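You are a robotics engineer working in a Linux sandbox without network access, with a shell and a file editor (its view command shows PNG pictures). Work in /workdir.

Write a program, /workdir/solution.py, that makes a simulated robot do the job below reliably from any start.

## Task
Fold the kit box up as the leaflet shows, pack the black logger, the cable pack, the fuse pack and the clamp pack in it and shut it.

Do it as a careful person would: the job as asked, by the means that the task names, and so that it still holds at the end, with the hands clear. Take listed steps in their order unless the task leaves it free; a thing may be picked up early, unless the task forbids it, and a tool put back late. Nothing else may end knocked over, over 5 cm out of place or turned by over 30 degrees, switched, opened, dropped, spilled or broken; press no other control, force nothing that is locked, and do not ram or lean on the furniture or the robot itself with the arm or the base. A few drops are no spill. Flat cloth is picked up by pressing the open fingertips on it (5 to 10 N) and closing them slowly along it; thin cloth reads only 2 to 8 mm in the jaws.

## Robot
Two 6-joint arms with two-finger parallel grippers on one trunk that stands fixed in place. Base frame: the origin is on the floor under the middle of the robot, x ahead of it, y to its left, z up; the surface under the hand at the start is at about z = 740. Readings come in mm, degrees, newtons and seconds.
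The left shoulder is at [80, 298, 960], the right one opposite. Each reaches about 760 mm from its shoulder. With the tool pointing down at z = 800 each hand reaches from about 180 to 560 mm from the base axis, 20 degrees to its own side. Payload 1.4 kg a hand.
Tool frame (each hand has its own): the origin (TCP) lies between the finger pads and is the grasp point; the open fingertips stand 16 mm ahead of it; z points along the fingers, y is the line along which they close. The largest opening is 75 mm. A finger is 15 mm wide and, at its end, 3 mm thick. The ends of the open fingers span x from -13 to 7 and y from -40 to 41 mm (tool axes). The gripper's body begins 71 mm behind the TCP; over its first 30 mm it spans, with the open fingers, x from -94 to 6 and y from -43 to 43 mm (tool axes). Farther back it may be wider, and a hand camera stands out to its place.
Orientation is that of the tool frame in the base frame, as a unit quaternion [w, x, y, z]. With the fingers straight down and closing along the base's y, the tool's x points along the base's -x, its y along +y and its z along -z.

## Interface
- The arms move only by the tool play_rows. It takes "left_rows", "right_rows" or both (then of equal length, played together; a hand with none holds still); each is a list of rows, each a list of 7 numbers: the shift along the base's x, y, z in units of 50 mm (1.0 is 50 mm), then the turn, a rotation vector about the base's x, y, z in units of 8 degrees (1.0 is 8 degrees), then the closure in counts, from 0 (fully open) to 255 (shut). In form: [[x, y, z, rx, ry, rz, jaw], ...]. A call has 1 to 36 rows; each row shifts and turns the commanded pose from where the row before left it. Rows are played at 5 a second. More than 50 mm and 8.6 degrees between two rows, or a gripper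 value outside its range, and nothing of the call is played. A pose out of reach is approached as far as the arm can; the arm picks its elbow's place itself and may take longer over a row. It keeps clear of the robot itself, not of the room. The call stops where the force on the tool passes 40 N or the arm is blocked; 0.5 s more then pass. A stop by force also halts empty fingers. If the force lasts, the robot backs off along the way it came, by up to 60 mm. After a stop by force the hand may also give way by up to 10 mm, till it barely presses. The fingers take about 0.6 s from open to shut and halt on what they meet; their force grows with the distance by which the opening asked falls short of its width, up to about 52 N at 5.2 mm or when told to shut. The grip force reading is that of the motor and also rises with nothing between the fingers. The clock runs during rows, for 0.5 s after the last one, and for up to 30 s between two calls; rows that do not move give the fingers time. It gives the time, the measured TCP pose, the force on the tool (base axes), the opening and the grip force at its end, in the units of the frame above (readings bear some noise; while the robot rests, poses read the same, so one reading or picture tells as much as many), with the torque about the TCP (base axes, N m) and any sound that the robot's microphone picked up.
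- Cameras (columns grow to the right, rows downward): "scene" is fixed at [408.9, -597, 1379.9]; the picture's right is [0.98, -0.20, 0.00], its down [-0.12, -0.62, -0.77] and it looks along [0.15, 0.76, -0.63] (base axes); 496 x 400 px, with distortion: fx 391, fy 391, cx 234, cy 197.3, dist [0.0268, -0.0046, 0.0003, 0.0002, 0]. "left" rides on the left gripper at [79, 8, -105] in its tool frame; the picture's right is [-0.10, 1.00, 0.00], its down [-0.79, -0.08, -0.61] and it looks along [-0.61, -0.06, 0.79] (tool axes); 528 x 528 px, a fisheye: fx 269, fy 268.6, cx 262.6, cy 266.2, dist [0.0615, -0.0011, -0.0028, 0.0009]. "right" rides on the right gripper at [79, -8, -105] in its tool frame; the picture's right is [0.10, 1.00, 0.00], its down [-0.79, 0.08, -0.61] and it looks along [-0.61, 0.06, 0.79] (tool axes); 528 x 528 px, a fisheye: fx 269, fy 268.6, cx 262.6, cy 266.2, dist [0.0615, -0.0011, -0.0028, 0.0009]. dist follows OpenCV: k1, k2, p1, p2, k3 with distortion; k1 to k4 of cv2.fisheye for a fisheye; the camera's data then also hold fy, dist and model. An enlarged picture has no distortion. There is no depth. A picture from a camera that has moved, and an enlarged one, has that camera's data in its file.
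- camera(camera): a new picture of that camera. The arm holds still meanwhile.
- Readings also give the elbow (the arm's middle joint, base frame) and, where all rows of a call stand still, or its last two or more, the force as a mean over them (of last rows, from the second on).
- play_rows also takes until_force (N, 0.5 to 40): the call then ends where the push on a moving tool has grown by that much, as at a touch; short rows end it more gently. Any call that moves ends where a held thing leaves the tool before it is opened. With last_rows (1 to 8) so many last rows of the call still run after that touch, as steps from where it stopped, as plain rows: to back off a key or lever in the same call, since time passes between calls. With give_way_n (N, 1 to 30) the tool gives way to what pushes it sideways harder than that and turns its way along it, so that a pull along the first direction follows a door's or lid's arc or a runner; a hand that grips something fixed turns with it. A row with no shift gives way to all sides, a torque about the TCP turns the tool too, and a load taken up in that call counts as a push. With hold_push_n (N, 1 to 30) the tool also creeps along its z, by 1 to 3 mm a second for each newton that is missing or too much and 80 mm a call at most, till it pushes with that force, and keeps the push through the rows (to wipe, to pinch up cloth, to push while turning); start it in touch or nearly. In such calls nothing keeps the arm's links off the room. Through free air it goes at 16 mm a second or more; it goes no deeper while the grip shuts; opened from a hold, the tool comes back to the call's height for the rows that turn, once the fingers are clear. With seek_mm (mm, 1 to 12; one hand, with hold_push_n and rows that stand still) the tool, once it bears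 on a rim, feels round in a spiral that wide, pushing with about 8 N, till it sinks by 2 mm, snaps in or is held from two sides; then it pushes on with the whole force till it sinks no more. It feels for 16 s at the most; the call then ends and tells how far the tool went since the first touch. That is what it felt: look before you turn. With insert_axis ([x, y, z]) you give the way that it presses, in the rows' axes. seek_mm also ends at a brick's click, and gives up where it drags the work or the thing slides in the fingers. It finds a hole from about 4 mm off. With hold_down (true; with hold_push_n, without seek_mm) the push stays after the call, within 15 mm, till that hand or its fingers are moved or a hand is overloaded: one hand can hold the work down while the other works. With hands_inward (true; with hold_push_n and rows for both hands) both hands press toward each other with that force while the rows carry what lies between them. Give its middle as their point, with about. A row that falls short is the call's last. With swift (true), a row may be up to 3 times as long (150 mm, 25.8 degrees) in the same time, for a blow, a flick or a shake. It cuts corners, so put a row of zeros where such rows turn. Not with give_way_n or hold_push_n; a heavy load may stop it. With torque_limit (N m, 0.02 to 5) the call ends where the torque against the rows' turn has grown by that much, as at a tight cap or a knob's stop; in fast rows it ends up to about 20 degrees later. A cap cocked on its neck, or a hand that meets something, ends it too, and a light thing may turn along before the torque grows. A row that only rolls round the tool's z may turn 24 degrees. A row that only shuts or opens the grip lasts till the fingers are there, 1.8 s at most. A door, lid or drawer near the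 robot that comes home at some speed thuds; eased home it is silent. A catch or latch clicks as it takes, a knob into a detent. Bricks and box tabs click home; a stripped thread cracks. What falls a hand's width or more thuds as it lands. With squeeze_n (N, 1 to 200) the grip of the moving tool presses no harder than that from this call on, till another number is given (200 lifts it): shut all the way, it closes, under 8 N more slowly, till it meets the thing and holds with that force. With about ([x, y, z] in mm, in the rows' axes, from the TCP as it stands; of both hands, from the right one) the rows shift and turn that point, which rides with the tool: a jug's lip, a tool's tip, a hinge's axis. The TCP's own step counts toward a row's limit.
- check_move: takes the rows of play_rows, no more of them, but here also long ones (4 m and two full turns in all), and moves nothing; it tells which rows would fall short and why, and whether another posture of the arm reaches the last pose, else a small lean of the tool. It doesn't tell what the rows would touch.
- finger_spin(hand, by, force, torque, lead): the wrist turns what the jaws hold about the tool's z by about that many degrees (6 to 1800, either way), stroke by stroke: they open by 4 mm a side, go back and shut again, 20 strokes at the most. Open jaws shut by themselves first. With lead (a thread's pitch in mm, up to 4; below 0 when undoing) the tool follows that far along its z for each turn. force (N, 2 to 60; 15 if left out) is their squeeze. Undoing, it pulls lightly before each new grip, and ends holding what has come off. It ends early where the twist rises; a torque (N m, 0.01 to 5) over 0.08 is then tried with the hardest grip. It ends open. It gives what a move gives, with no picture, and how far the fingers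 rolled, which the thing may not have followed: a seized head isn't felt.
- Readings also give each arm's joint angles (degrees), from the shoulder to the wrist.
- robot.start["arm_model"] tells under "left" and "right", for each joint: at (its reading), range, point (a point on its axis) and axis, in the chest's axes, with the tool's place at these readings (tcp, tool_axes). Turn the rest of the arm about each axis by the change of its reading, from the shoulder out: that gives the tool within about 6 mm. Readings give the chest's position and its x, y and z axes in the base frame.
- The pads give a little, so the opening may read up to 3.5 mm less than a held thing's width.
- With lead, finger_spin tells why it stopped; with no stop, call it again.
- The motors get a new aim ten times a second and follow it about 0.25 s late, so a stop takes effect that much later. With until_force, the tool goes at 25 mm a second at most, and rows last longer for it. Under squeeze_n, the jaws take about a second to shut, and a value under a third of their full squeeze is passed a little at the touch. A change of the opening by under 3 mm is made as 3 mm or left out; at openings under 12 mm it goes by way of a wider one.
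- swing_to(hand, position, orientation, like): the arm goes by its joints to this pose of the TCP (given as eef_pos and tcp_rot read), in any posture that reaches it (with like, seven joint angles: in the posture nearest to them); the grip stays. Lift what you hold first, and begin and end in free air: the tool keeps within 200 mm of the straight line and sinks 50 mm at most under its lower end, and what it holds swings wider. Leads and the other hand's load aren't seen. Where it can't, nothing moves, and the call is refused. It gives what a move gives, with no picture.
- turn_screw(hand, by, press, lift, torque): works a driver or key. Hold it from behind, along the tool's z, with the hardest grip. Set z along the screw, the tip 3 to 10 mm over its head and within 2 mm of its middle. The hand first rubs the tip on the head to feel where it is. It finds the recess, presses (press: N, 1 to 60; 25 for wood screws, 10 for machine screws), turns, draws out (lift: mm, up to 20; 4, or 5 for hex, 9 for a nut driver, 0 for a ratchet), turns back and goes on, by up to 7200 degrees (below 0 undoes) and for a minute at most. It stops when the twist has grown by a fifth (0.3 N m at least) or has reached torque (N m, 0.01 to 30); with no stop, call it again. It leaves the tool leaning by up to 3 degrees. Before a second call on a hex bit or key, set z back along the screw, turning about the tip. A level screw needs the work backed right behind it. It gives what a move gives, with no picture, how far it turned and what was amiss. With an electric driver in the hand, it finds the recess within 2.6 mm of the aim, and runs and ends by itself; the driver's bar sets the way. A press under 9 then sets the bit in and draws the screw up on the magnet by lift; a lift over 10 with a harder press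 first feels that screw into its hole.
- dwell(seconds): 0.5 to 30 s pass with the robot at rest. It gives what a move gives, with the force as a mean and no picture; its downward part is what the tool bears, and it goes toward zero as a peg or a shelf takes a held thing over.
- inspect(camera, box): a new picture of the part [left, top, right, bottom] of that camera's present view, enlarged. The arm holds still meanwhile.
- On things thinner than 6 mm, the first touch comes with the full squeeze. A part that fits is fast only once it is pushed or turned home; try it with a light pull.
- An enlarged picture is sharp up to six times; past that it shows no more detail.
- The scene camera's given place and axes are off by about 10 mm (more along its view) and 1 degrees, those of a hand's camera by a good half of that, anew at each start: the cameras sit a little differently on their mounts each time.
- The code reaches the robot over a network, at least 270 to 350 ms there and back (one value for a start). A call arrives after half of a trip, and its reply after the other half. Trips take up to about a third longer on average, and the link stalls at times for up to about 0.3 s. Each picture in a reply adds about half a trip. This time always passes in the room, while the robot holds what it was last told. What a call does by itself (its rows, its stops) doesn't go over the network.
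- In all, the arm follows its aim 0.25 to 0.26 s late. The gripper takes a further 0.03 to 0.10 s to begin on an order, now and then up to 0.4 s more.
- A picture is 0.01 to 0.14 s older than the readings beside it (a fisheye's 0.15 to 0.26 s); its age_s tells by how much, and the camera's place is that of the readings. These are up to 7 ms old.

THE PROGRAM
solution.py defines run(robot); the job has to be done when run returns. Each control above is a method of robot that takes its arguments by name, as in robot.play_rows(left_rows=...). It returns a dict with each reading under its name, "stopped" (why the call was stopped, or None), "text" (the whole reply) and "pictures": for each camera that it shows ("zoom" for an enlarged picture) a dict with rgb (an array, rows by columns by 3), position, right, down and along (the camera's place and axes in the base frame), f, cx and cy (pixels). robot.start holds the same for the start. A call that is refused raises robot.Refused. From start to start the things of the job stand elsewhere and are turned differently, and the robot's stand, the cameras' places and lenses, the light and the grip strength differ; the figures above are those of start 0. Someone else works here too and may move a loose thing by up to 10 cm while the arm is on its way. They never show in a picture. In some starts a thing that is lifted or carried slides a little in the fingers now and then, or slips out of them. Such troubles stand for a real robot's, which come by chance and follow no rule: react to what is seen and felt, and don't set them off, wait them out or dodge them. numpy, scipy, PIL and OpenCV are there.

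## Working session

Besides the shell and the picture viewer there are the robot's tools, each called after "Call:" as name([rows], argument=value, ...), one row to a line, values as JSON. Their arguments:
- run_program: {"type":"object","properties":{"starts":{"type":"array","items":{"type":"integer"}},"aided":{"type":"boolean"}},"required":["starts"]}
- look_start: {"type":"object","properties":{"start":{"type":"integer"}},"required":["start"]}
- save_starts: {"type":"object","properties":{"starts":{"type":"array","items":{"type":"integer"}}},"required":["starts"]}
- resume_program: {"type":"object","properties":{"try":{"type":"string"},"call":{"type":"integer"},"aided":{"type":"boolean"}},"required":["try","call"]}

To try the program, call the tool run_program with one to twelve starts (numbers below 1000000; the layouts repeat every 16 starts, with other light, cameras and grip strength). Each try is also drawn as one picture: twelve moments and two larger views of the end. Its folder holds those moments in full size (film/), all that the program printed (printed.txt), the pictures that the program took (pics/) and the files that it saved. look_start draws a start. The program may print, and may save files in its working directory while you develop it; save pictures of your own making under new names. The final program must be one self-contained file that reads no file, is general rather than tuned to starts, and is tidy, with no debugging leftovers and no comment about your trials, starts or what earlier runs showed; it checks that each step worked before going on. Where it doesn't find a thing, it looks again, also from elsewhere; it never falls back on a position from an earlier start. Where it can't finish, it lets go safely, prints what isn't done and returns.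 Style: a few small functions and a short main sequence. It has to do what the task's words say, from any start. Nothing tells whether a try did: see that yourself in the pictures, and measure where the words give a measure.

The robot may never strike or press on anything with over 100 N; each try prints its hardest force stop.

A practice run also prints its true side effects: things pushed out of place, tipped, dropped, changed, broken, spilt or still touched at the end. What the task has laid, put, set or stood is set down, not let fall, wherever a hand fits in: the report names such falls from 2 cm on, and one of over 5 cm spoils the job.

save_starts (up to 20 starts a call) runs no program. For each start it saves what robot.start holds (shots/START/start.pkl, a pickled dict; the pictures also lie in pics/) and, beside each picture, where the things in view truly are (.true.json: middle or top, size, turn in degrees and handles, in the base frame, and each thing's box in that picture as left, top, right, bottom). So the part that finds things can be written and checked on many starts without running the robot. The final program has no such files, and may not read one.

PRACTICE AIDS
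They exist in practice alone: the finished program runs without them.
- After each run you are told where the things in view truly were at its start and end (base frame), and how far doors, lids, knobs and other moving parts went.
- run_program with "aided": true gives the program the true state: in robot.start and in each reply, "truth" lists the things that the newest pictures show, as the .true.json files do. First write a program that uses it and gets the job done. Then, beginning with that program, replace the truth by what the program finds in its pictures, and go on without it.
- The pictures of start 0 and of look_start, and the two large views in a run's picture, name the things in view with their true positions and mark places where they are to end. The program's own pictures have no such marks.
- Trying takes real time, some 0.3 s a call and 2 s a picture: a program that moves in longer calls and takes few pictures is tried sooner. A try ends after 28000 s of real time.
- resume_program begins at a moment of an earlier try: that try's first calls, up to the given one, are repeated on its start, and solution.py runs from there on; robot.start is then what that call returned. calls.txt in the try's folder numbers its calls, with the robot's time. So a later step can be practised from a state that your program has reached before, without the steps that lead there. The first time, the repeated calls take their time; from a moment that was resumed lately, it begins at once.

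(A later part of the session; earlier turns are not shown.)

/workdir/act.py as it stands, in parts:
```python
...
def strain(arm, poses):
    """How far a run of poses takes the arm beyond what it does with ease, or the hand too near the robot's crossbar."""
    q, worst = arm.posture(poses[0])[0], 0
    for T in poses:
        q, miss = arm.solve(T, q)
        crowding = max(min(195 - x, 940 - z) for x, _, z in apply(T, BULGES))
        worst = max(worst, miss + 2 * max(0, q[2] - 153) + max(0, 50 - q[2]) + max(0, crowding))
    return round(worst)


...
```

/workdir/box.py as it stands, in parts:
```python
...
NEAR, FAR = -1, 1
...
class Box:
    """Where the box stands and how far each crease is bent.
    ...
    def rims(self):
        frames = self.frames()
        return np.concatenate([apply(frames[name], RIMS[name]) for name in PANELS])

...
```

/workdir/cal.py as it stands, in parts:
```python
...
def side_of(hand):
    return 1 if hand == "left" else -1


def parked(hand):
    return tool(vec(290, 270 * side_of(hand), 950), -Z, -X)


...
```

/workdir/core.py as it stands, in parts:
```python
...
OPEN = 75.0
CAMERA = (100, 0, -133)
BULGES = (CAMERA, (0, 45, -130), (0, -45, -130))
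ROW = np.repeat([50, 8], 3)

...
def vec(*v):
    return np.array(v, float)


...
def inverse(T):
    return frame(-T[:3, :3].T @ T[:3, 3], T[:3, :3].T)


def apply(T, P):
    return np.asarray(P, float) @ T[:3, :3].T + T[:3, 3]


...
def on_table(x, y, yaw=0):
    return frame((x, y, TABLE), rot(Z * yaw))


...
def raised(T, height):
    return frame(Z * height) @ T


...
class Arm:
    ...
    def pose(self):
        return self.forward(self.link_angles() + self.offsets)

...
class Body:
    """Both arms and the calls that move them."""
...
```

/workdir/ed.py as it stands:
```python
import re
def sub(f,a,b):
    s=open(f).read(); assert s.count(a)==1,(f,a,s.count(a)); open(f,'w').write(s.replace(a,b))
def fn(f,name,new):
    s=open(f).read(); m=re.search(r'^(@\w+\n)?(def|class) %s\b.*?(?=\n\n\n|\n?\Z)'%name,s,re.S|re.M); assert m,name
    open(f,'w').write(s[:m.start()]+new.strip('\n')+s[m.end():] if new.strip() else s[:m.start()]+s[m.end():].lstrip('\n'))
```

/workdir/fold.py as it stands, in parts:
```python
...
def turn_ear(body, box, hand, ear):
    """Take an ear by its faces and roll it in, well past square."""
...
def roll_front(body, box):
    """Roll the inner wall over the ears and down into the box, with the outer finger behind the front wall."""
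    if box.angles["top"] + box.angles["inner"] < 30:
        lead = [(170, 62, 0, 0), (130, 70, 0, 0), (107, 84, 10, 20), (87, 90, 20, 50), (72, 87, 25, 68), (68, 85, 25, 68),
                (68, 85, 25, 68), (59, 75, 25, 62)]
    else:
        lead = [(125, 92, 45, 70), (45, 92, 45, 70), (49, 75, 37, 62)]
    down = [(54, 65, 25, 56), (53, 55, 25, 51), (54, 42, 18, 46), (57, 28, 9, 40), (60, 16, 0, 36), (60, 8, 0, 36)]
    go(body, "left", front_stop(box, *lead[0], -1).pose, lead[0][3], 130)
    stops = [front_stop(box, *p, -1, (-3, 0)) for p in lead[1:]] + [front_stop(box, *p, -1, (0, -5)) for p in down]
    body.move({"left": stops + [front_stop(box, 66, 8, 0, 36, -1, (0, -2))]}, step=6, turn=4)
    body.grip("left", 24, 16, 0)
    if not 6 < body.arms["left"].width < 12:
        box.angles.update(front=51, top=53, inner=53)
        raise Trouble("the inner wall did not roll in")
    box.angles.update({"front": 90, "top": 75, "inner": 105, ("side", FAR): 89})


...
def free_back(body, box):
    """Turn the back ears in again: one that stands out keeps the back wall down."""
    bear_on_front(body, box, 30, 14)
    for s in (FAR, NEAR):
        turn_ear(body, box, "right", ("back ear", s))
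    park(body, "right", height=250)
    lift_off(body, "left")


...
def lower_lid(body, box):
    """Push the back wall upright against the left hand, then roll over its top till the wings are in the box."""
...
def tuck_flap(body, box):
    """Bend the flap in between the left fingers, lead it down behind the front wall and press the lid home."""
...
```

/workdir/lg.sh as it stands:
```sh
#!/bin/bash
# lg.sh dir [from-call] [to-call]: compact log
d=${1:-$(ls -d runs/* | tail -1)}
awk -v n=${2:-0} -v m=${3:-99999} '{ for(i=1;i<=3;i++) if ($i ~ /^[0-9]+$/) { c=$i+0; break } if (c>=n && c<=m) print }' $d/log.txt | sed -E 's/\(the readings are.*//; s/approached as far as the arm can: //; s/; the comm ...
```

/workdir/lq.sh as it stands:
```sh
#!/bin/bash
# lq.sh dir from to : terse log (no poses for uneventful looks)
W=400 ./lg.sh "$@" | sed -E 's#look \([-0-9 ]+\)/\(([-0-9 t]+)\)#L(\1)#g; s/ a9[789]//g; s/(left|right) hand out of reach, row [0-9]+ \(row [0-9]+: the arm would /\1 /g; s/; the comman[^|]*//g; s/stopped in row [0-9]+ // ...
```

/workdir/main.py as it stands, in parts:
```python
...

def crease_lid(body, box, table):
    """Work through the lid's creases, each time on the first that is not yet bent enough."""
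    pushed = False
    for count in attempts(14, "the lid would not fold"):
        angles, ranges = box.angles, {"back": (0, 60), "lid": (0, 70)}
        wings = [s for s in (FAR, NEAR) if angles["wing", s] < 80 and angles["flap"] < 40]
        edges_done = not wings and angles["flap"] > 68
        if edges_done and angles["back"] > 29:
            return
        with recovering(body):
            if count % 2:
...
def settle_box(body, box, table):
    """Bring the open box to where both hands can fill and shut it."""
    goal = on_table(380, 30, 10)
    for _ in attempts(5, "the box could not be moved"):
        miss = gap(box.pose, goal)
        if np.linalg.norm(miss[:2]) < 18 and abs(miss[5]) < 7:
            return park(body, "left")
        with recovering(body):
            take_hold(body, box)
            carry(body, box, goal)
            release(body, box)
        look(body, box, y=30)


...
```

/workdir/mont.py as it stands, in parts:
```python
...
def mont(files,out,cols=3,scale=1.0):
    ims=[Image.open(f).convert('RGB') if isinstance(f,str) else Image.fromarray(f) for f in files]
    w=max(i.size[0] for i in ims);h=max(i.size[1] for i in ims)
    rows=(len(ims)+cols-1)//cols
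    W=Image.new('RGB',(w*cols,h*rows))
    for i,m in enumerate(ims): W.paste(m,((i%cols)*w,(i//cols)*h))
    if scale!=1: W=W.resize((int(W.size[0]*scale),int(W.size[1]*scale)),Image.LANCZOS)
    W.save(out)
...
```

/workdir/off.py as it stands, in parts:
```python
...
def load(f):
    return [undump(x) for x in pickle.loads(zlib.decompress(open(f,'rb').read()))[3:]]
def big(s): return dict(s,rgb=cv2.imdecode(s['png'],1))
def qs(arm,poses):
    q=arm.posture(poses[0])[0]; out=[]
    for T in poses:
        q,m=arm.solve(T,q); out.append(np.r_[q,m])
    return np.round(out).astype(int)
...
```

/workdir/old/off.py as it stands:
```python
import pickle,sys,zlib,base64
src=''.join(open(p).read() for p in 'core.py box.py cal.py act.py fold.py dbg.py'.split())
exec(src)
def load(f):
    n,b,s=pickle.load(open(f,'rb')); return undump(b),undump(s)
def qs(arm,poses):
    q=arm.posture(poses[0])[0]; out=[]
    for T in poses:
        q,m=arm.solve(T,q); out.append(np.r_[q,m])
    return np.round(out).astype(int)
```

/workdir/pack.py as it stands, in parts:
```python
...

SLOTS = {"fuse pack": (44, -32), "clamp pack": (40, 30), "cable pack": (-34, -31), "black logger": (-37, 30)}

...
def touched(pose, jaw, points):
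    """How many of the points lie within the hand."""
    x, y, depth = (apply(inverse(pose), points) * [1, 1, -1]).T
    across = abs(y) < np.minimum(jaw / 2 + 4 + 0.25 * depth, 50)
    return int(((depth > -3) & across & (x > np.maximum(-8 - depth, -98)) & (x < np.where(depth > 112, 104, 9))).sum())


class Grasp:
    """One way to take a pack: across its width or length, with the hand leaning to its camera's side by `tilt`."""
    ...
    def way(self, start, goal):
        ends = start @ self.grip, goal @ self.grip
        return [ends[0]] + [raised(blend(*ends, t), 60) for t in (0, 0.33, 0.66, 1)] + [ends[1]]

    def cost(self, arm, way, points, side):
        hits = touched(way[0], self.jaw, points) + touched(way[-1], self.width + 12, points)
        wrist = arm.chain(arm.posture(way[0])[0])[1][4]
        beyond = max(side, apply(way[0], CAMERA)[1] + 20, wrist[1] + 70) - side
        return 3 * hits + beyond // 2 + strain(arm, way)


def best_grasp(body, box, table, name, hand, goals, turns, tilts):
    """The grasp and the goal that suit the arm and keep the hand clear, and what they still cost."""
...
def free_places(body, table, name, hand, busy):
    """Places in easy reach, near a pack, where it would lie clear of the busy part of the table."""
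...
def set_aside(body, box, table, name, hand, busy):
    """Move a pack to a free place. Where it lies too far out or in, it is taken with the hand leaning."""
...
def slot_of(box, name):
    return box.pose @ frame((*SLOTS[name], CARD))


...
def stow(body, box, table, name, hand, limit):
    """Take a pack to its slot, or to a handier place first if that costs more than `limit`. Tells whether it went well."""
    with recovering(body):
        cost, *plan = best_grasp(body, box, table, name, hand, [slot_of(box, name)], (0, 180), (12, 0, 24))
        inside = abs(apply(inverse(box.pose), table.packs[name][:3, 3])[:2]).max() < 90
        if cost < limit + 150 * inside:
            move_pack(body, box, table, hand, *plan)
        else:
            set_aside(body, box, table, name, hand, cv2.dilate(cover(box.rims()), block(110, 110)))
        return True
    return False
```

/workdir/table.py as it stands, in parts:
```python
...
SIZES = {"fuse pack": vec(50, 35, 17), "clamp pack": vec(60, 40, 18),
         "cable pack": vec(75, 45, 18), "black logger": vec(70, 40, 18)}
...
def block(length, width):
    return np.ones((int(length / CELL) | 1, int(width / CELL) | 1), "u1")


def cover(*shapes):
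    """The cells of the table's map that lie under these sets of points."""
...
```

```bash
cd /workdir && for s in 6 7 12; do echo "--- $s"; ./lq.sh runs/101_start$s | grep -A3 '== lid' | cut -c1-4200; done
```

```text
--- 6
== lid call 255 t726|257 raise_lid|266 L(387 101 2) lid=44/42~ a96,96,96|270 press_front|276 raise_back 96|286 L(385 103 0) back=42/42~ lid=50/50 be+=82/85 a96,96,96|293 turn_wing 1|300 L(371 69 -34) top=90/86 back=28/40~ lid=39/41~ be+=82/82 w+=96/94~|304 press_front|310 turn_wing -1|317 L(387 69 -17) lid=42/44~ w-=92/95~,97,97|324 turn_flap|331 L(397 95 0) back=13/40~ lid=29/30~ flap=84/85 be+=82/78 a96,96,96|335 press_front|341 raise_back 85|351 L(384 105 0) back=16/68~ lid=35/35~ a96,96,96|358 raise_back 85|368 L(386 100 1) back=36/35~ lid=37/39 be+=82/84 a96,96,96
== pack call 372 t1108|372 press_front|379 L(381 39 10) a96,96,96|386 see fuse l (249 403 y-75) q0.74 /(247 402 y104)|386 best_grasp fuse pack left c0.0|389 see fuse l (250 403 y-74) q0.73 /(247 402 y104)|387 pick_up left fuse w34.4 jaw61 tilt12|w34.4 393 check_box left a95,95,95|398 see fuse l (425 10 y-171) q0.78 /(426 18 y10)|399 L(381 39 10) a96,96,96|406 see clamp l (347 457 y14) q0.79 /(343 458 y-165)|406 best_grasp clamp pack left c6.0|409 see clamp l (348 459 y14) q0.78 /(343 458 y-165)|407 pick_up left clamp w39.0 jaw66 tilt24|w38.9 413 check_box left a91,91,91|418 see clamp l (412 71 y13) q0.74 /(413 77 y-170)|419 L(381 39 10) lid=34/37~ a96,96,96|426 see cable r (521 -262 y-8) q0.75 /(532 -251 y174)|426 best_grasp cable pack right c0.0|429 see cable r (524 -259 y-8) q0.76 /(532 -251 y174)|427 pick_up right cable w43.8 jaw71 tilt12|w43.8 434 check_box right a89,89,89|439 see cable r (352 1 y11) q0.76 /(354 2 y-169)|440 L(381 39 10) a96,96,96|447 see black r (331 -229 y0) q0.78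 /(342 -225 y1)|447 best_grasp black logger right c0.0|450 see black r (334 -228 y-1) q0.73 /(342 -225 y1)|448 pick_up right black w39.4 jaw66 tilt12|w39.4 454 check_box right TROUBLE w75/39|w39.4 458 WD|461 L(391 105 9) back=21/19 lid=23/26~ a92,92,92,96,93,92|469 L(384 38 11) a96,96,96|476 see black r (329 -227 y1) q0.76 /(337 -223 y1)|476 best_grasp black logger right c578.0|477 best_grasp black logger right c458.0|477 set_aside black logger right TROUBLE w75/75|478 WD|481 L(384 38 11) lid=26/26 a96,96,96|488 see black r (329 -227 y-1) q0.74 /(337 -223 y1)|488 best_grasp black logger right c581.0|CM:l short: row 7, 8 (row 7: the arm would meet the robot's body; short b CM:l short: row 7, 8 (row 7: the arm would meet the robot's body; short b 489 best_grasp black logger right c463.0|489 set_aside black logger right TROUBLE w75/75|492 WD|495 L(384 38 11) a96,96,96|502 see black r (329 -227 y1) q0.74 /(337 -223 y1)|502 best_grasp black logger right c578.0|503 best_grasp black logger right c452.0|503 set_aside black logger right TROUBLE w75/75|504 WD|507 L(384 38 11) a96,96,96|514 see black r (329 -227 y1) q0.75 /(337 -223 y1)|514 best_grasp black logger right c578.0|CM:l short: row 6, 7, 8, 9 (row 6: the arm would meet the robot's body; s CM:l short: row 6, 7, 8, 9 (row 6: the arm would meet the robot's body; s 515 best_grasp black logger right c458.0|515 set_aside black logger right TROUBLE w75/75|518 WD|521 L(384 38 11) a96,96,96|528 see black r (329 -227 y-1) q0.75 /(337 -223 y1)|528 best_grasp black logger right c566.0|CM:l short: row 7, 8 (row 7: the arm would meet the robot's body; short b CM:l short: row 7, 8 (row 7: the arm would meet the robot's body; short b 529 best_grasp black logger right c439.0|529 set_aside black logger right TROUBLE w75/75|532 WD|535 L(384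 38 11) a96,96,96|542 see black r (329 -227 y-1) q0.73 /(337 -223 y1)|542 best_grasp black logger right c581.0|CM:l short: row 7, 8 (row 7: the arm would meet the robot's body; short b CM:l short: row 7, 8 (row 7: the arm would meet the robot's body; short b 543 best_grasp black logger right c463.0|543 set_aside black logger right TROUBLE w75/75|546 WD|549 L(384 38 11) a96,96,96|556 see black r (329 -228 y-1) q0.75 /(337 -223 y1)|556 best_grasp black logger right c563.0|CM:l short: row 7, 8 (row 7: the arm would meet the robot's body; short b CM:l short: row 7, 8 (row 7: the arm would meet the robot's body; short b 557 best_grasp black logger right c439.0|557 set_aside black logger right TROUBLE w75/75|560 WD|563 L(384 38 11) a96,96,96|STOPPED the black logger could not be put in the box|567 WD|
--- 7
== lid call 291 t806|293 raise_lid|302 L(387 94 4) lid=45/44~|306 press_front|318 ['the left forearm leant on something, up to 4 N']|312 raise_back 96|322 L(383 118 3) back=40/41~ lid=55/54,97,97|329 turn_wing 1|336 L(370 83 -32) back=33/39~ lid=34/36~ w+=95/93|340 press_front|346 turn_wing -1|353 L(385 86 -15) lid=38/41~ w-=97/94~|360 turn_flap|367 L(395 114 2) back=3/29~ lid=28/27~ flap=83/84 be+=84/66|371 press_front| 377 ['(right hand): force at 40 N| 379 ['stopped (right hand): the arm was blocked (hand on something outside)|376 turn_ear right be+ TROUBLE w72/44|379 WD|385 L(382 97 0) back=1/1~ lid=19/20~|391 turn_ear right be+| 398 ['the right forearm leant on something, up to 10 N']|399 ['the right forearm leant on something, up to 9 N']|396 turn_ear right be-|404 raise_back 85|414 L(385 114 3) back=39/38 lid=33/34~ be-=86/91~ be+=86/88,97,97
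== pack call 418 t1226|418 press_front|425 L(380 56 13) back=36/37~,97,97|432 see fuse l (300 370 y16) q0.77 /(284 385 y-162)|432 best_grasp fuse pack left c17|433 best_grasp fuse pack left c0|436 see fuse l (301 369 y20) q0.75 /(284 385 y-162)|434 pick_up left TROUBLE w36/75|433 set_aside fuse pack left TROUBLE w36/75|440 WD|443 L(380 56 13),97,97|450 see fuse l (333 415 y76) q0.10 /(327 457 y-149)|457 see fuse l (346 439 y28) q0.83 /(327 457 y-149)|457 best_grasp fuse pack left c20.0|460 see fuse l (348 440 y26) q0.87 /(327 457 y-149)| 464 ['the left forearm leant on something, up to 8 N']|458 pick_up left TROUBLE w9/75|464 WD| 465 ['the left forearm leant on something, up to 7 N']|470 L(380 56 13),97,97|477 see fuse l (356 448 y26) q0.77 /(335 467 y-152)|477 best_grasp fuse pack left c25.0|480 see fuse l (356 452 y26) q0.84 /(335 467 y-152)| 484 ['the left forearm leant on something, up to 21 N']|478 pick_up left TROUBLE w6/75|484 WD| 485 ['the left forearm leant on something, up to 23 N']|487 L(380 56 13),97,97|494 see fuse l (361 451 y26) q0.81 /(340 470 y-151)|494 best_grasp fuse pack left c27.0|497 see fuse l (359 454 y26) q0.84 /(340 470 y-151)| 501 ['the left forearm leant on something, up to 25 N']|495 pick_up left TROUBLE w10/75|501 WD| 502 ['the left forearm leant on something, up to 25 N']|504 L(380 56 13)|511 see fuse l (361 452 y26) q0.79 /(341 471 y-151)|511 best_grasp fuse pack left c27.0|514 see fuse l (360 455 y26) q0.84 /(341 471 y-151)| 515 ['(left hand): force at 40 N|512 pick_up left TROUBLE w60/75|517 WD|520 L(380 56 13),97,97|527 see fuse l (361 452 y26) q0.78 /(341 471 y-151)|527 best_grasp fuse pack left c27.0|530 see fuse l (360 455 y26) q0.86 /(341 471 y-151)| 534 ['the left forearm leant on something, up to 24 N']|528 pick_up left TROUBLE w14/75|534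 WD| 535 ['the left forearm leant on something, up to 25 N']|537 L(380 56 13),97,97|544 see fuse l (363 452 y27) q0.78 /(343 472 y-151)|544 best_grasp fuse pack left c27.0|547 see fuse l (363 456 y26) q0.88 /(343 472 y-151)| 551 ['the left forearm leant on something, up to 28 N']|545 pick_up left TROUBLE w0/75|551 WD| 552 ['the left forearm leant on something, up to 20 N']|554 L(380 56 13),97,97|561 see fuse l (376 454 y24) q0.73 /(355 474 y-155)|561 best_grasp fuse pack left c29.0|564 see fuse l (374 457 y24) q0.82 /(355 474 y-155)| 567 ['the left forearm leant on something, up to 8 N']| 568 ['the left forearm leant on something, up to 35 N', '(left hand): the arm was blocked (forearm on something outside)|562 pick_up left TROUBLE w13/75|570 WD|573 L(380 56 13),97,97|STOPPED the fuse pack could not be put in the box|577 WD|
--- 12
== lid call 356 t941|358 raise_lid|367 L(384 104 2) lid=42/41~|371 press_front|383 ['the left forearm leant on something, up to 4 N']|377 raise_back 96|387 L(386 102 2) back=43/42~ lid=51/52|394 turn_wing 1|401 L(369 68 -34) top=90/87 back=38/41~ lid=31/34~ w+=93/93|405 press_front|412 turn_wing -1|419 L(386 71 -16) top=90/91 back=29/41~ lid=39/41~ w-=95/94~|429 ['the right forearm leant on something, up to 6 N']|426 turn_flap|433 L(395 97 0) back=10/41~ lid=34/33~ flap=84/84|437 press_front|443 raise_back 85|453 L(384 101 2) back=41/39~ lid=39/42~
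== pack call 457 t1273|457 press_front|466 L(378 42 11) lid=36/40~|473 see fuse l (488 380 y84) q0.74 /(481 389 y-91)|473 best_grasp fuse pack left c0.0|476 see fuse l (488 379 y87) q0.78 /(481 389 y-91)|474 pick_up left fuse w34.6 jaw61 tilt12|w34.6 481 check_box left|486 see fuse l (424 3 y10) q0.83 /(424 17 y-169)|487 L(378 42 11)|494 see clamp l (368 414 y60) q0.87 /(361 420 y62)|494 best_grasp clamp pack left c0.0|497 see clamp l (368 413 y60) q0.89 /(361 420 y62)|495 pick_up left clamp w39.1 jaw66 tilt24|w38.8 502 check_box left|507 see clamp l (412 66 y9) q0.75 /(410 77 y9)|508 L(378 42 11)|515 see cable r (532 -260 y21) q0.76 /(540 -244 y-158)|515 best_grasp cable pack right c0.0|518 see cable r (531 -260 y21) q0.77 /(540 -244 y-158)|516 pick_up right cable w44.1 jaw71 tilt12|w43.7 523 check_box right a94,94,94|528 see cable r (349 -5 y10) q0.74 /(350 2 y-170)|529 L(378 42 11)|536 see black r (276 -254 y-46) q0.83 /(287 -247 y137)|536 best_grasp black logger right c0.0|539 see black r (276 -254 y-45) q0.81 /(287 -247 y137)|537 pick_up right black w39.5 jaw66 tilt0|w39.5 544 check_box right a93,93,93|549 see black r (335 53 y10) q0.77 /(335 60 y-169)|550 L(378 42 11)
== shut call 554 t1494|r[-7,-2,-2] r[-4,-6,-3] l[0,-4,3] r[2,-5,-3] 555 lower_lid /(383 36 11) back=/90 lid=/66|561 tuck_flap /(383 38 11) top=/88 back=/88 lid=/95|570 L(383 38 11) back=84/88~ flap=63/85|
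```

```bash
cd /workdir && ./lq.sh runs/101_start7 0 130 | cut -c1-2500; ls runs/101_start7/pics | sed -n 1,400p | tr '\n' ' ' | cut -c1-200; echo; cat mont.py | head -30; sed -n 1,3p runs/101_start7/calls.txt | cut -c1-200
```

```text
37 see clamp l (309 274 y-1) q0.78 /(298 290 y3)|37 best_grasp clamp pack left c0|40 see clamp l (310 272 y-2) q0.79 /(298 290 y3)|38 pick_up left clamp w58.6 jaw75 tilt12|w58.6 37 set_aside clamp pack left|49 see clamp l (385 348 y1) q0.78 /(370 369 y4)|52 see cable r (238 -314 y-5) q0.77 /(264 -296 y-1)|55 see black r (343 -286 y-13) q0.76 /(368 -261 y-8)|55 best_grasp black logger right c0|58 see black r (343 -285 y-14) q0.77 /(368 -261 y-8)|56 pick_up right black w39.7 jaw66 tilt12|w39.7 55 set_aside black logger right|67 see black r (340 -325 y0) q0.80 /(369 -301 y4)|68 L(419 97 -32)|72 drag|77 L(403 102 -8)|81 drag|86 L(396 96 -1)
== sides call 90 t197|w55.4 90 lift_ear -1|94 L(394 95 -3) fe-=28/28|98 drag|103 L(391 96 0)|w42.8 107 twist_side -1|112 L(382 94 0) s-=23/23|116 lever_side -1|120 L(381 95 0) s-=40/40|124 overbend_side -1 152|128 L(377 97 -1) s-=77/76 fe-=8/8|
000_left.json 000_left.png 000_right.json 000_right.png 000_scene.json 000_scene.png 006_left.json 006_left.png 008_left.json 008_left.png 011_left.json 011_left.png 013_left.json 013_left.png 017_lef

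import sys
from PIL import Image
def mont(files,out,cols=3,scale=1.0):
    ims=[Image.open(f).convert('RGB') if isinstance(f,str) else Image.fromarray(f) for f in files]
    w=max(i.size[0] for i in ims);h=max(i.size[1] for i in ims)
    rows=(len(ims)+cols-1)//cols
    W=Image.new('RGB',(w*cols,h*rows))
    for i,m in enumerate(ims): W.paste(m,((i%cols)*w,(i//cols)*h))
    if scale!=1: W=W.resize((int(W.size[0]*scale),int(W.size[1]*scale)),Image.LANCZOS)
    W.save(out)
if __name__=='__main__':
    mont(sys.argv[3:],'/workdir/v/a.png',int(sys.argv[1]),float(sys.argv[2]))
1 0.9 s swing_to
2 2.0 s swing_to
3 4.6 s play_rows
```

```bash
cd /workdir && ls runs/101_start7 | grep -E 'fp_|tr_04' | tr '\n' ' '; echo; ls runs/101_start6 | grep -E 'fp_04|tr_04' | tr '\n' ' '; cat off.py | head -40; cat fv.py | head -20
```

```text
fp_0037.pkl fp_0040.pkl fp_0049.pkl fp_0052.pkl fp_0055.pkl fp_0058.pkl fp_0067.pkl fp_0432.pkl fp_0436.pkl fp_0450.pkl fp_0457.pkl fp_0460.pkl fp_0477.pkl fp_0480.pkl fp_0494.pkl fp_0497.pkl fp_0511.pkl fp_0514.pkl fp_0527.pkl fp_0530.pkl fp_0544.pkl fp_0547.pkl fp_0561.pkl fp_0564.pkl tr_0418.pkl tr_0429.pkl tr_0447.pkl tr_0474.pkl tr_0491.pkl 
fp_0406.pkl fp_0409.pkl fp_0418.pkl fp_0426.pkl fp_0429.pkl fp_0439.pkl fp_0447.pkl fp_0450.pkl fp_0476.pkl fp_0488.pkl tr_0403.pkl tr_0414.pkl tr_0423.pkl tr_0435.pkl tr_0444.pkl tr_0455.pkl tr_0465.pkl tr_0473.pkl tr_0485.pkl tr_0499.pkl import pickle,sys,zlib,base64,os
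src=''.join(open(p).read() for p in 'core.py box.py cal.py table.py act.py fold.py pack.py main.py dbg.py'.split() if os.path.exists(p))
exec(src)
def load0(f):
    n,b,s=pickle.load(open(f,'rb')); return undump(b),undump(s)
def load(f):
    return [undump(x) for x in pickle.loads(zlib.decompress(open(f,'rb').read()))[3:]]
def big(s): return dict(s,rgb=cv2.imdecode(s['png'],1))
def qs(arm,poses):
    q=arm.posture(poses[0])[0]; out=[]
    for T in poses:
        q,m=arm.solve(T,q); out.append(np.r_[q,m])
    return np.round(out).astype(int)
def truth0(st):
    import json,glob
    tr={}
    for f in glob.glob(f'shots/{st}/**/*.true.json',recursive=True):
        d=json.load(open(f)); d=d if isinstance(d,list) else d.get('things',d)
        for t in d: tr[t['name']]=t
    return tr
from off import *
ims=[]
for f in sys.argv[1:]:
    s,name,near,b,t=pickle.load(open(f,'rb')); body=undump(b); shot=big(s); span=np.arange(-105,106)
    rgb,seen=top_view(body,shot,near[0,3]+span,near[1,3]+span,near[2,3]+SIZES[name][2]-TABLE)
    p,q=fit_pack(body,name,shot,near); print(f[5:],name,'(%.0f %.0f y%.0f) q%.2f'%(*p[:2,3],yaw_of(p),q),t and (t['centre'],t['yaw']))
    ims.append(np.vstack([(rgb.clip(0,1)**0.6*255).astype('u1'),np.dstack([(tint(name,rgb,1)*seen*255).astype('u1')]*3)]))
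cv2.imwrite('v/a.png',np.hstack(ims)[...,::-1])
```

```bash
cd /workdir && ls runs/101_start7/pics/*.png | sed 's/.*\///' | awk -F_ '$1>=428 && $1<=460' | tr '\n' ' '; echo; ls runs/101_start6/pics/*.png | sed 's/.*\///' | awk -F_ '$1>=440 && $1<=480' | tr '\n' ' '; echo; sed -n 445,462p runs/101_start6/calls.txt | tr '\n' '|'; echo;  sed -n 430,444p runs/101_start7/calls.txt | tr '\n' '|'
```

```text
441_left.png 444_left.png 
442_left.png 447_left.png 451_left.png 455_left.png 457_left.png 460_left.png 463_left.png 468_left.png 472_left.png 475_left.png 477_left.png 480_right.png 
445 1281.2 s play_rows|446 1283.6 s play_rows|447 1284.0 s camera|448 1284.6 s check_move|449 1287.3 s play_rows|450 1287.7 s camera|451 1289.4 s play_rows|452 1291.8 s play_rows|453 1294.1 s play_rows|454 1300.0 s play_rows|455 1300.3 s camera|456 1305.6 s play_rows|457 1310.1 s play_rows|458 1312.4 s play_rows|459 1315.2 s play_rows|460 1316.4 s play_rows|461 1318.8 s play_rows|462 1321.7 s play_rows|
430 1262.6 s play_rows|431 1265.1 s play_rows|432 1265.5 s camera|433 1266.3 s check_move|434 1266.7 s check_move|435 1271.3 s play_rows|436 1271.7 s camera|437 1273.4 s play_rows|438 1275.9 s play_rows|439 1278.2 s play_rows|440 1280.6 s play_rows|441 1283.1 s play_rows|442 1284.4 s play_rows|443 1289.7 s play_rows|444 1292.6 s play_rows|
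```

```bash
cd /workdir && cat > x1.py <<'EOF'
from off import *
from mont import mont
ims=[]
def fp(f):
    s,name,near,b,t=pickle.load(open(f,'rb')); ims.append(big(s)['rgb'])
def tr(f):
    v,box,r,T,n=pickle.load(open(f,'rb')); ims.append(big(v[0][0])['rgb']); print(f,{k:(T[k]['centre'],T[k].get('now'),T[k]['n']) for k in ('kit box','back wall','lid') if k in T})
fp('runs/101_start6/fp_0450.pkl');tr('runs/101_start6/tr_0455.pkl');tr('runs/101_start6/tr_0465.pkl')
fp('runs/101_start7/fp_0432.pkl');fp('runs/101_start7/fp_0436.pkl');fp('runs/101_start7/fp_0457.pkl')
mont(ims,'v/a.png',3,0.7)
EOF
python3 x1.py
```

```text
runs/101_start6/tr_0455.pkl {'kit box': ([391.0, 105.0, 741.0], None, 455), 'back wall': ([408.0, -3.0, 749.0], 18.9, 455), 'lid': ([420.0, -83.0, 815.0], 26.0, 455)}
runs/101_start6/tr_0465.pkl {'kit box': ([391.0, 105.0, 741.0], None, 465), 'back wall': ([408.0, -3.0, 749.0], 18.9, 465), 'lid': ([420.0, -83.0, 815.0], 26.0, 463)}
```

View /workdir/v/a.png

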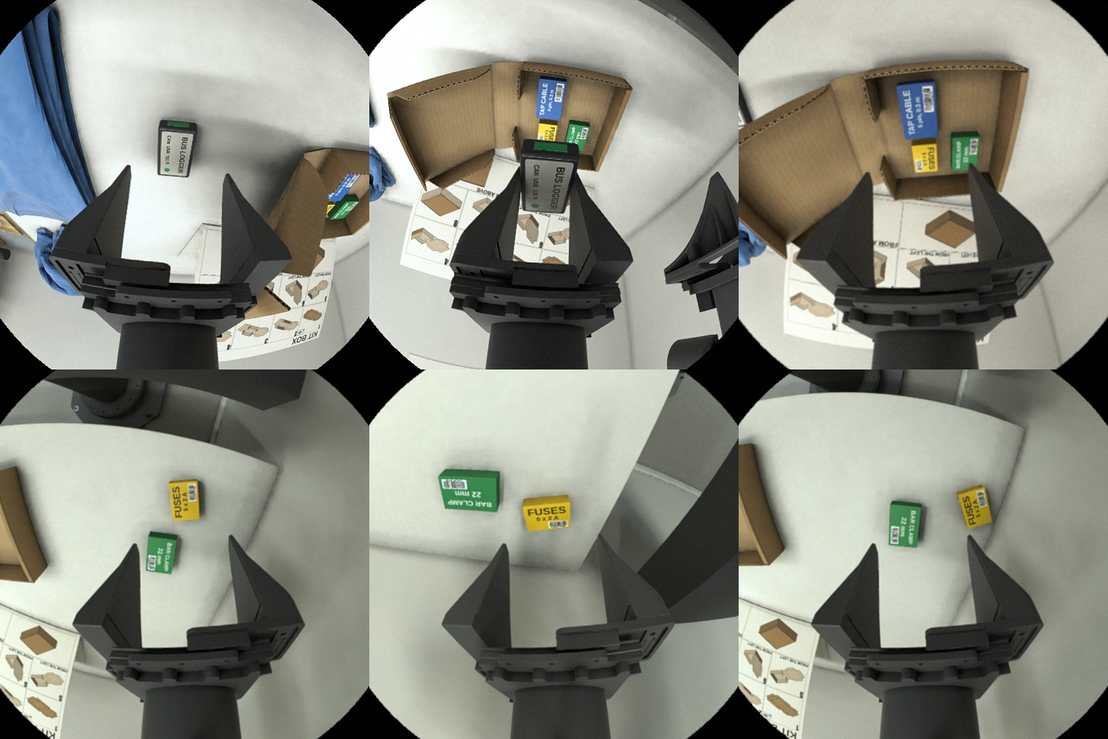

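```bash
cd /workdir && ls runs/101_start12/ck_05* runs/101_start6/ck_04[3-7]* runs/101_start7/ck_04* | tr '\n' ' '; cat > x1.py <<'EOF'
from off import *
body,box,table=load('runs/101_start12/ck_0554.pkz')
class Rec:
    def __init__(s): s.p={'left':[],'right':[]}
def poses_of(f,box):
    P={'left':[],'right':[]}
    class B:
        arms=body.arms
        def move(s,ways,**k):
            for h,st in ways.items(): P[h]+=[x.pose for x in st]
        def wait(s,t): pass
        adrift=set()
    g=globals(); old=g['go'],g['let_go'],g['park']
    g['go']=lambda b,h,p,*a,**k:P[h].append(p); g['let_go']=g['park']=lambda *a,**k:None
    f(B(),box); g['go'],g['let_go'],g['park']=old
    return P
for y in (30,60,90,120):
  for yaw in (0,10):
    b=Box(on_table(380,y,yaw),box.angles); b.angles.update(back=36,lid=37)
    P=poses_of(lower_lid.__wrapped__,b); Q=poses_of(tuck_flap.__wrapped__,b)
    r=qs(body.arms['right'],P['right'][2:]); l=qs(body.arms['left'],P['left']+Q['left'][1:])
    s=[]
    for name,h in (('fuse pack','left'),('clamp pack','left'),('cable pack','right'),('black logger','right')):
        s.append([strain(body.arms[h],[slot_of(b,name)@Grasp(name,0,t,26).grip, raised(slot_of(b,name)@Grasp(name,0,t,26).grip,230 if h=='right' else 80)]) for t in (0,12,24)])
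    print(y,yaw,'R',r.min(0)[2:],r.max(0)[2:],'L',l.min(0)[2:],l.max(0)[2:],s)
EOF
python3 x1.py
```

```text
runs/101_start12/ck_0512.pkz runs/101_start12/ck_0533.pkz runs/101_start12/ck_0554.pkz runs/101_start12/ck_0574.pkz runs/101_start6/ck_0444.pkz runs/101_start6/ck_0465.pkz runs/101_start6/ck_0473.pkz runs/101_start7/ck_0418.pkz runs/101_start7/ck_0429.pkz runs/101_start7/ck_0447.pkz runs/101_start7/ck_0474.pkz runs/101_start7/ck_0491.pkz 30 0 R [122 -41  22 -15   0] [133  28  56  45   0] L [82  1 43 19  0] [126  61 101  38   0] [[8, 0, 0], [0, 0, 0], [7, 0, 0], [27, 16, 0]]
30 10 R [ 96 -16  22 -29   0] [117  54  51  29   0] L [ 82 -18  47  33   0] [139  61 102  46   0] [[3, 0, 0], [0, 0, 0], [9, 0, 0], [26, 11, 0]]
60 0 R [121 -45  22  -2   0] [133  13  59  51   0] L [82  7 41 11  0] [126  61 101  38   0] [[0, 0, 0], [0, 0, 0], [17, 2, 0], [40, 29, 13]]
60 10 R [102 -23  22 -19   0] [117  43  53  36   0] L [ 82 -12  44  25   0] [138  61 102  42   0] [[0, 0, 0], [0, 0, 0], [19, 1, 0], [39, 25, 0]]
90 0 R [117 -48  23  11   0] [134  -2  61  55   0] L [82 13 41  3  0] [126  61 100  38   0] [[0, 0, 0], [0, 0, 0], [28, 16, 0], [104, 45, 34]]
90 10 R [106 -28  22  -9   0] [116  30  54  42   0] L [82 -4 42 17  0] [136  61 101  38   0] [[0, 0, 0], [0, 0, 0], [31, 17, 0], [89, 40, 24]]
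120 0 R [113 -50  25  23   0] [137  -8  63  59   0] L [82 17 40 -5  0] [125  61  99  38   0] [[0, 0, 0], [0, 0, 0], [41, 30, 14], [71, 65, 65]]
120 10 R [102 -31  22   3   0] [115  18  56  47   0] L [82  4 41  9  0] [135  61 101  38   0] [[0, 0, 0], [0, 0, 0], [44, 30, 5], [68, 52, 41]]
```

```bash
cd /workdir && python3 - <<'EOF'
from ed import *
sub('core.py','''CAMERA = (100, 0, -133)
BULGES = (CAMERA, (0, 45, -130), (0, -45, -130))
''','''HULL = ((100, 0, -133), (0, 62, -130), (0, -62, -130), (-94, 0, -90))
''')
sub('act.py','apply(T, BULGES)','apply(T, HULL)')
sub('cal.py','vec(290, 270 * side_of(hand), 950)','vec(290, 315 * side_of(hand), 950)')
sub('fold.py','''        lead = [(170, 62, 0, 0), (130, 70, 0, 0), (107, 84, 10, 20), (87, 90, 20, 50), (72, 87, 25, 68), (68, 85, 25, 68),
                (68, 85, 25, 68), (59, 75, 25, 62)]''','''        lead = [(206, 30, 18, 0), (186, 30, 18, 0), (170, 48, 16, 0), (152, 62, 8, 0), (130, 70, 0, 0), (107, 84, 10, 20),
                (87, 90, 20, 50), (72, 87, 25, 68), (68, 85, 25, 68), (68, 85, 25, 68), (59, 75, 25, 62)]''')
sub('fold.py','''    for s in (FAR, NEAR):
        turn_ear(body, box, "right", ("back ear", s))''','''    for s in (FAR, NEAR):
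        box.angles["back ear", s] = 72
        turn_ear(body, box, "right", ("back ear", s))''')
sub('pack.py','''    across = abs(y) < np.minimum(jaw / 2 + 4 + 0.25 * depth, 50)
    return int(((depth > -3) & across & (x > np.maximum(-8 - depth, -98)) & (x < np.where(depth > 112, 104, 9))).sum())''',
'''    across = abs(y) < np.interp(depth, (0, 70, 110), (jaw / 2 + 4, 52, 80))
    return int(((depth > -3) & across & (x > np.maximum(-8 - depth, -108)) & (x < np.interp(depth, (85, 110), (9, 115)))).sum())''')
sub('pack.py','''        beyond = max(side, apply(way[0], CAMERA)[1] + 20, wrist[1] + 70) - side
        return 3 * hits + beyond // 2 + strain(arm, way)''','''        beyond = max(side, *apply(way[0], HULL)[:, 1] + 10, wrist[1] + 70) - side
        return 3 * hits + 2 * int(beyond) + strain(arm, way)''')
sub('pack.py','''            set_aside(body, box, table, name, hand, cv2.dilate(cover(box.rims()), block(110, 110)))''',
'''            busy = cover(box.rims(), Box(on_table(*SHUTTING), box.angles).rims())
            set_aside(body, box, table, name, hand, cv2.dilate(busy, block(110, 110)))''')
sub('pack.py','''SLOTS = {''','''SHUTTING = 380, 30, 10
SLOTS = {''')
sub('main.py','''    """Bring the open box to where both hands can fill and shut it."""
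    goal = on_table(380, 30, 10)
''','''    """Bring the open box to where both hands can fill and shut it, with its lid clear of the packs behind it."""
    x, y, yaw = SHUTTING
    clear = [pose[1, 3] + 300 for pose in table.packs.values() if pose[1, 3] < -70]
    goal = on_table(x, min(max([y] + clear), 150), yaw)
''')
sub('main.py','''            crease_lid(body, box, table)
            settle_box(body, box, table)
''','''            crease_lid(body, box, table)
            settle_box(body, box, table)
''')
EOF
cat > x1.py <<'EOF'
from off import *
Body.allows=lambda s,h,p:True
bg=best_grasp.__wrapped__
def show(tag,body,box,table,name,hand):
    c,g,e=bg(body,box,table,name,hand,[slot_of(box,name)],(0,180),(12,0,24))
    busy=cv2.dilate(cover(box.rims(), Box(on_table(*SHUTTING), box.angles).rims()), block(110, 110))
    pl=free_places(body,table,name,hand,busy)
    c2,g2,e2=bg(body,box,table,name,hand,pl,(0,180,90,270) if SIZES[name][0]<63 else (0,180),(12,0,24,-15,36,-32))
    f=lambda g,p:'' if g is None else 'w%d along%s'%(g.width,np.round((p@g.grip)[:3,2],1))
    print(tag,name,'direct',c,f(g,table.packs[name]),'| aside',c2,f(g2,table.packs[name]),None if e2 is None else e2[:2,3])
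body,box,table=load('runs/101_start6/ck_0444.pkz'); table.packs['black logger']=on_table(334,-228,-1)
for y in (39,72):
  for back,lid in ((36,37),(42,50),(30,30),(19,26)):
    b=Box(on_table(380,y,10),box.angles); b.angles.update(back=back,lid=lid)
    t=dict(table.packs)
    for n in SLOTS:
        if n!='black logger': table.packs[n]=slot_of(b,n)
    show((y,back,lid),body,b,table,'black logger','right')
body,box,table=load('runs/101_start7/ck_0429.pkz'); print(table.side)
table.packs['clamp pack']=on_table(385,348,1)
for p in ((300,370,18),(347,440,27),(360,455,26),(360,455,0),(260,450,45),(500,450,70)):
    table.packs['fuse pack']=on_table(*p); show(p,body,box,table,'fuse pack','left')
EOF
time python3 x1.py
```

```text
(39, 36, 37) black logger direct 9 w40 along[ 0.2 -0.  -1. ] | aside 9 w40 along[ 0.2 -0.  -1. ] [ 333. -247.]
(39, 42, 50) black logger direct 0 w40 along[ 0.2 -0.  -1. ] | aside 0 w40 along[ 0.2 -0.  -1. ] [ 333. -229.]
(39, 30, 30) black logger direct 537 w40 along[ 0.4 -0.  -0.9] | aside 411 w40 along[ 0.6 -0.  -0.8] [ 333. -292.]
(39, 19, 26) black logger direct 714 w40 along[ 0.4 -0.  -0.9] | aside 364 w40 along[ 0.5 -0.  -0.8] [ 477. -313.]
(72, 36, 37) black logger direct 0 w40 along[ 0.2 -0.  -1. ] | aside 0 w40 along[ 0.2 -0.  -1. ] [ 333. -247.]
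(72, 42, 50) black logger direct 0 w40 along[ 0.2 -0.  -1. ] | aside 0 w40 along[ 0.2 -0.  -1. ] [ 333. -229.]
(72, 30, 30) black logger direct 51 w40 along[ 0.2 -0.  -1. ] | aside 51 w40 along[ 0.2 -0.  -1. ] [ 333. -283.]
(72, 19, 26) black logger direct 534 w40 along[ 0.4 -0.  -0.9] | aside 298 w40 along[ 0.5 -0.  -0.8] [ 477. -313.]
480
(300, 370, 18) fuse pack direct 40 w35 along[ 0.2  0.1 -1. ] | aside 0 w50 along[-0.1  0.2 -1. ] [315. 269.]
(347, 440, 27) fuse pack direct 146 w35 along[ 0.2  0.1 -1. ] | aside 0 w50 along[-0.3  0.5 -0.8] [474. 338.]
(360, 455, 26) fuse pack direct 178 w35 along[ 0.2  0.1 -1. ] | aside 0 w50 along[-0.2  0.5 -0.8] [474. 341.]
(360, 455, 0) fuse pack direct 176 w35 along[ 0.2  0.  -1. ] | aside 0 w50 along[ 0.   0.5 -0.8] [474. 341.]
(260, 450, 45) fuse pack direct 195 w35 along[ 0.1  0.1 -1. ] | aside 0 w50 along[-0.4  0.4 -0.8] [315. 266.]
(500, 450, 70) fuse pack direct 153 w35 along[ 0.1  0.4 -0.9] | aside 0 w35 along[ 0.2  0.5 -0.8] [501. 341.]
real	0m11.673s
user	0m11.775s
sys	0m0.068s
```

```bash
cd /workdir && cat > x1.py <<'EOF'
from off import *
body,box,table=load('runs/101_start7/ck_0429.pkz')
print({k:round(v) for k,v in box.angles.items()})
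for back,lid in ((36,33),(40,40),(42,50),(45,55)):
    b=Box(on_table(380,30,10),box.angles); b.angles.update(back=back,lid=lid)
    rims=b.rims().reshape(-1,3); rims=rims[rims[:,2]>750]
    out=[]
    for n in SLOTS:
        for t in (0,12,24):
            g=Grasp(n,0,t,26); T=slot_of(b,n)@g.grip
            P=apply(inverse(T),rims); m=(-P[:,2]>100)&(abs(P[:,0])<115)
            out.append('%d/%.0f'%(touched(T,g.width+12,rims),abs(P[m,1]).min()))
        out.append('|')
    print(back,lid,*out)
g=Grasp('fuse pack',0,12,26); w=g.way(on_table(300,370,18),slot_of(box,'fuse pack')); print([strain(body.arms['left'],[T]) for T in w],apply(w[0],HULL))
EOF
python3 x1.py
```

```text
{'base': 0, 'front': 90, 'top': 90, 'inner': 90, 'back': 36, 'lid': 32, 'flap': 83, ('side', -1): 90, ('front ear', -1): 90, ('back ear', -1): 86, ('wing', -1): 97, ('side', 1): 90, ('front ear', 1): 90, ('back ear', 1): 86, ('wing', 1): 95}
36 33 25/80 9/74 26/74 | 0/142 0/136 0/136 | 0/81 0/78 0/76 | 0/142 0/139 0/139 |
40 40 122/63 145/61 150/61 | 0/125 0/123 0/123 | 48/65 55/63 61/63 | 0/126 0/124 0/124 |
42 50 223/43 284/43 272/43 | 0/105 0/105 0/105 | 174/44 159/44 143/44 | 0/105 0/105 0/105 |
45 55 524/18 707/18 643/18 | 0/80 0/80 0/80 | 458/19 412/19 360/19 | 0/80 0/80 0/80 |
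[16, 16, 0, 0, 0, 0] [[178.8 330.6 854.3]
 [253.3 420.  872.2]
 [291.6 302.1 872.2]
 [367.8 392.  852.6]]
```

```bash
cd /workdir && python3 - <<'EOF'
from ed import *
fn('pack.py','touched','''def touched(pose, jaw, points, margin=0):
    """How many of the points lie within the hand, or within a margin round its upper part."""
    x, y, depth = (apply(inverse(pose), points) * [1, 1, -1]).T
    margin = margin * np.clip((depth - 70) / 40, 0, 1)
    across = abs(y) < np.minimum(jaw / 2 + 4 + 0.25 * depth, 50) + margin
    along = (x > np.maximum(-8 - depth, -98) - margin / 3) & (x < np.where(depth > 112, 104, 9) + margin / 3)
    return int(((depth > -3) & across & along).sum())
''')
sub('pack.py','touched(way[0], self.jaw, points) +','touched(way[0], self.jaw, points, 30) +')
sub('main.py','''    clear = [pose[1, 3] + 300 for pose''','''    overhang = -Box(on_table(0, 0, yaw), box.angles).rims()[..., 1].min()
    clear = [pose[1, 3] + overhang + 108 for pose''')
EOF
grep -n "def touched" -A9 pack.py | head -12; ./lq.sh runs/101_start4 0 250 | cut -c1-3000;  ./lq.sh runs/101_start12 0 311 | cut -c1-3000
```

```text
70:def touched(pose, jaw, points, margin=0):
71-    """How many of the points lie within the hand, or within a margin round its upper part."""
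72-    x, y, depth = (apply(inverse(pose), points) * [1, 1, -1]).T
73-    margin = margin * np.clip((depth - 70) / 40, 0, 1)
74-    across = abs(y) < np.minimum(jaw / 2 + 4 + 0.25 * depth, 50) + margin
75-    along = (x > np.maximum(-8 - depth, -98) - margin / 3) & (x < np.where(depth > 112, 104, 9) + margin / 3)
76-    return int(((depth > -3) & across & along).sum())
77-
78-
79-class Grasp:
edge 156 (342 244 17)/(344 240 16) off [-0.8 0.1 -0.2 1.1 0.3 0.3] [ 0.9 0.3 -0.7 -0.5 0.9 -4.6] fus(372 524) cla(192 440) cab(450 -196) bla(252 -121)
== lay call 35 t66|37 see clamp l (194 439 y14) q0.79 /(204 436 y12)|40 see cable r (456 -198 y-14) q0.74 /(452 -201 y-13)|40 best_grasp cable pack right c0.0|43 see cable r (457 -198 y-14) q0.74 /(452 -201 y-13)|41 pick_up right cable w43.7 jaw71 tilt12|w43.7 40 set_aside cable pack right|52 see cable r (453 -230 y3) q0.75 /(449 -232 y0)|55 see black r (244 -141 y-88) q0.81 /(242 -141 y-90)|55 best_grasp black logger right c0.0|58 see black r (245 -138 y-88) q0.80 /(242 -141 y-90)|56 pick_up right black w39.4 jaw66 tilt12|w39.4 55 set_aside black logger right|67 see black r (304 -238 y-92) q0.76 /(300 -237 y-92)|68 L(344 240 16)|72 drag|77 L(385 163 3),97,97
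== sides call 81 t170|w55.4 81 lift_ear -1|85 L(382 163 1) fe-=22/28,97,97|w42.9 89 twist_side -1|94 L(375 161 2) s-=25/25|98 lever_side -1|102 L(375 162 2) s-=36/36 fe-=28/27|106 overbend_side -1 152|110 L(371 164 2) s-=77/77 fe-=5/5|114 drag|119 L(376 162 1)|123 overbend_side -1 155|127 L(372 164 1) s-=82/81 fe-=2/2|131 drag|136 L(377 163 1)|w55.4 140 lift_ear 1|145 L(376 166 1) fe+=28/29|w42.7 149 twist_side 1|154 L(386 162 1) s+=26/26 fe+=24/28 a96,96,96|158 lever_side 1|161 L(389 160 0) s+=41/41 fe+=10/28 a96,96,96|165 overbend_side 1 152|170 L(390 160 0) s+=80/79 fe+=-5/-6,97,97|174 overbend_side 1 155|179 L(391 159 0) s+=86/85,97,97
== ears call 183 t488|187 turn_ear left be+|191 turn_ear left be- TROUBLE w0/0|193 WD|199 L(411 176 -15) s-=82/74 s+=86/82 fe+=-6/-3 be+=70/71|203 drag|208 L(394 159 -4)|216 turn_ear left be+|220 turn_ear left be-|226 L(396 161 -5) s-=82/81 be-=91/89 be+=86/86|233 turn_ear left fe+|237 turn_ear left fe-|243 L(396 162 -5) fe-=87/89 s+=86/85 fe+=86/85
== front call 247 t697|248 hold_side|
edge 198 (345 131 8)/(343 138 9) off [ 1.2 -0.3 0.1 -1.3 -0.7 -1.7] [-0.9 0.3 -0.4 3. 2.8 0.2] fus(492 380) cla(366 410) cab(546 -256) bla(270 -235)
== lay call 35 t68|37 see fuse l (487 380 y85) q0.74 /(481 389 y-91)|40 see clamp l (367 414 y60) q0.89 /(361 420 y62)|43 see black r (277 -253 y-44) q0.78 /(287 -247 y137)|44 L(343 138 9)|48 drag|53 L(366 139 7)|57 drag|62 L(367 139 6)|66 drag|71 L(368 139 6)|75 drag|80 L(370 139 6)|84 drag|89 L(370 139 6)
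== sides call 93 t199|w55.5 93 lift_ear -1|97 L(368 138 4) fe-=26/28|101 drag|106 L(369 139 4)|110 drag|115 L(370 139 4)|w42.9 119 twist_side -1|124 L(363 138 4) s-=29/26|128 drag|133 L(374 138 4)|137 lever_side -1|140 L(372 138 4) s-=45/43|144 overbend_side -1 152|148 L(367 139 3) s-=79/77 fe-=5/4|152 drag|157 L(368 138 3)|161 drag|166 L(369 139 3)|170 drag|175 L(370 139 3)|179 overbend_side -1 155|183 L(364 137 2) s-=82/82 fe-=3/1|187 drag|192 L(372 138 3)|w54.7 196 lift_ear 1|200 L(369 144 1) fe+=29/29|204 drag|209 L(376 145 2)|w42.9 213 twist_side 1|218 L(381 144 2) s+=26/27 fe+=24/26|222 lever_side 1|226 L(381 145 1) s+=36/41 fe+=13/26|230 overbend_side 1 152|235 L(379 143 1) s-=82/75 s+=78/77 fe+=-3/-4|239 overbend_side 1 155|243 L(377 142 0) s+=85/84
== ears call 247 t622|251 turn_ear left be+|254 turn_ear left be- TROUBLE w0/0|257 WD|263 L(385 150 -9) be+=73/73|267 drag|272 L(384 149 0)|280 turn_ear left be+|283 turn_ear left be-|290 L(383 149 0) s-=82/82 be-=91/89 be+=86/87|298 turn_ear left fe+|301 turn_ear left fe-|307 L(380 150 0) fe-=87/90 fe+=90/88
== front call 311 t831|
```

```bash
cd /workdir && ls runs/101_start12/tr_00* | tr '\n' ' '; cat > x1.py <<'EOF'
from off import *
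from mont import mont
import glob
ims=[]
for f in (sorted(glob.glob('runs/101_start12/tr_00*'))[0],sorted(glob.glob('runs/101_start12/tr_00*'))[3]):
    v,box,r,T,n=pickle.load(open(f,'rb')); ims+=[big(s)['rgb'] for s,e in v[1:2]]
mont(ims,'v/a.png',2,1)
EOF
python3 x1.py
```

```text
runs/101_start12/tr_0048.pkl runs/101_start12/tr_0057.pkl runs/101_start12/tr_0066.pkl runs/101_start12/tr_0075.pkl runs/101_start12/tr_0084.pkl runs/101_start12/tr_0093.pkl 
```

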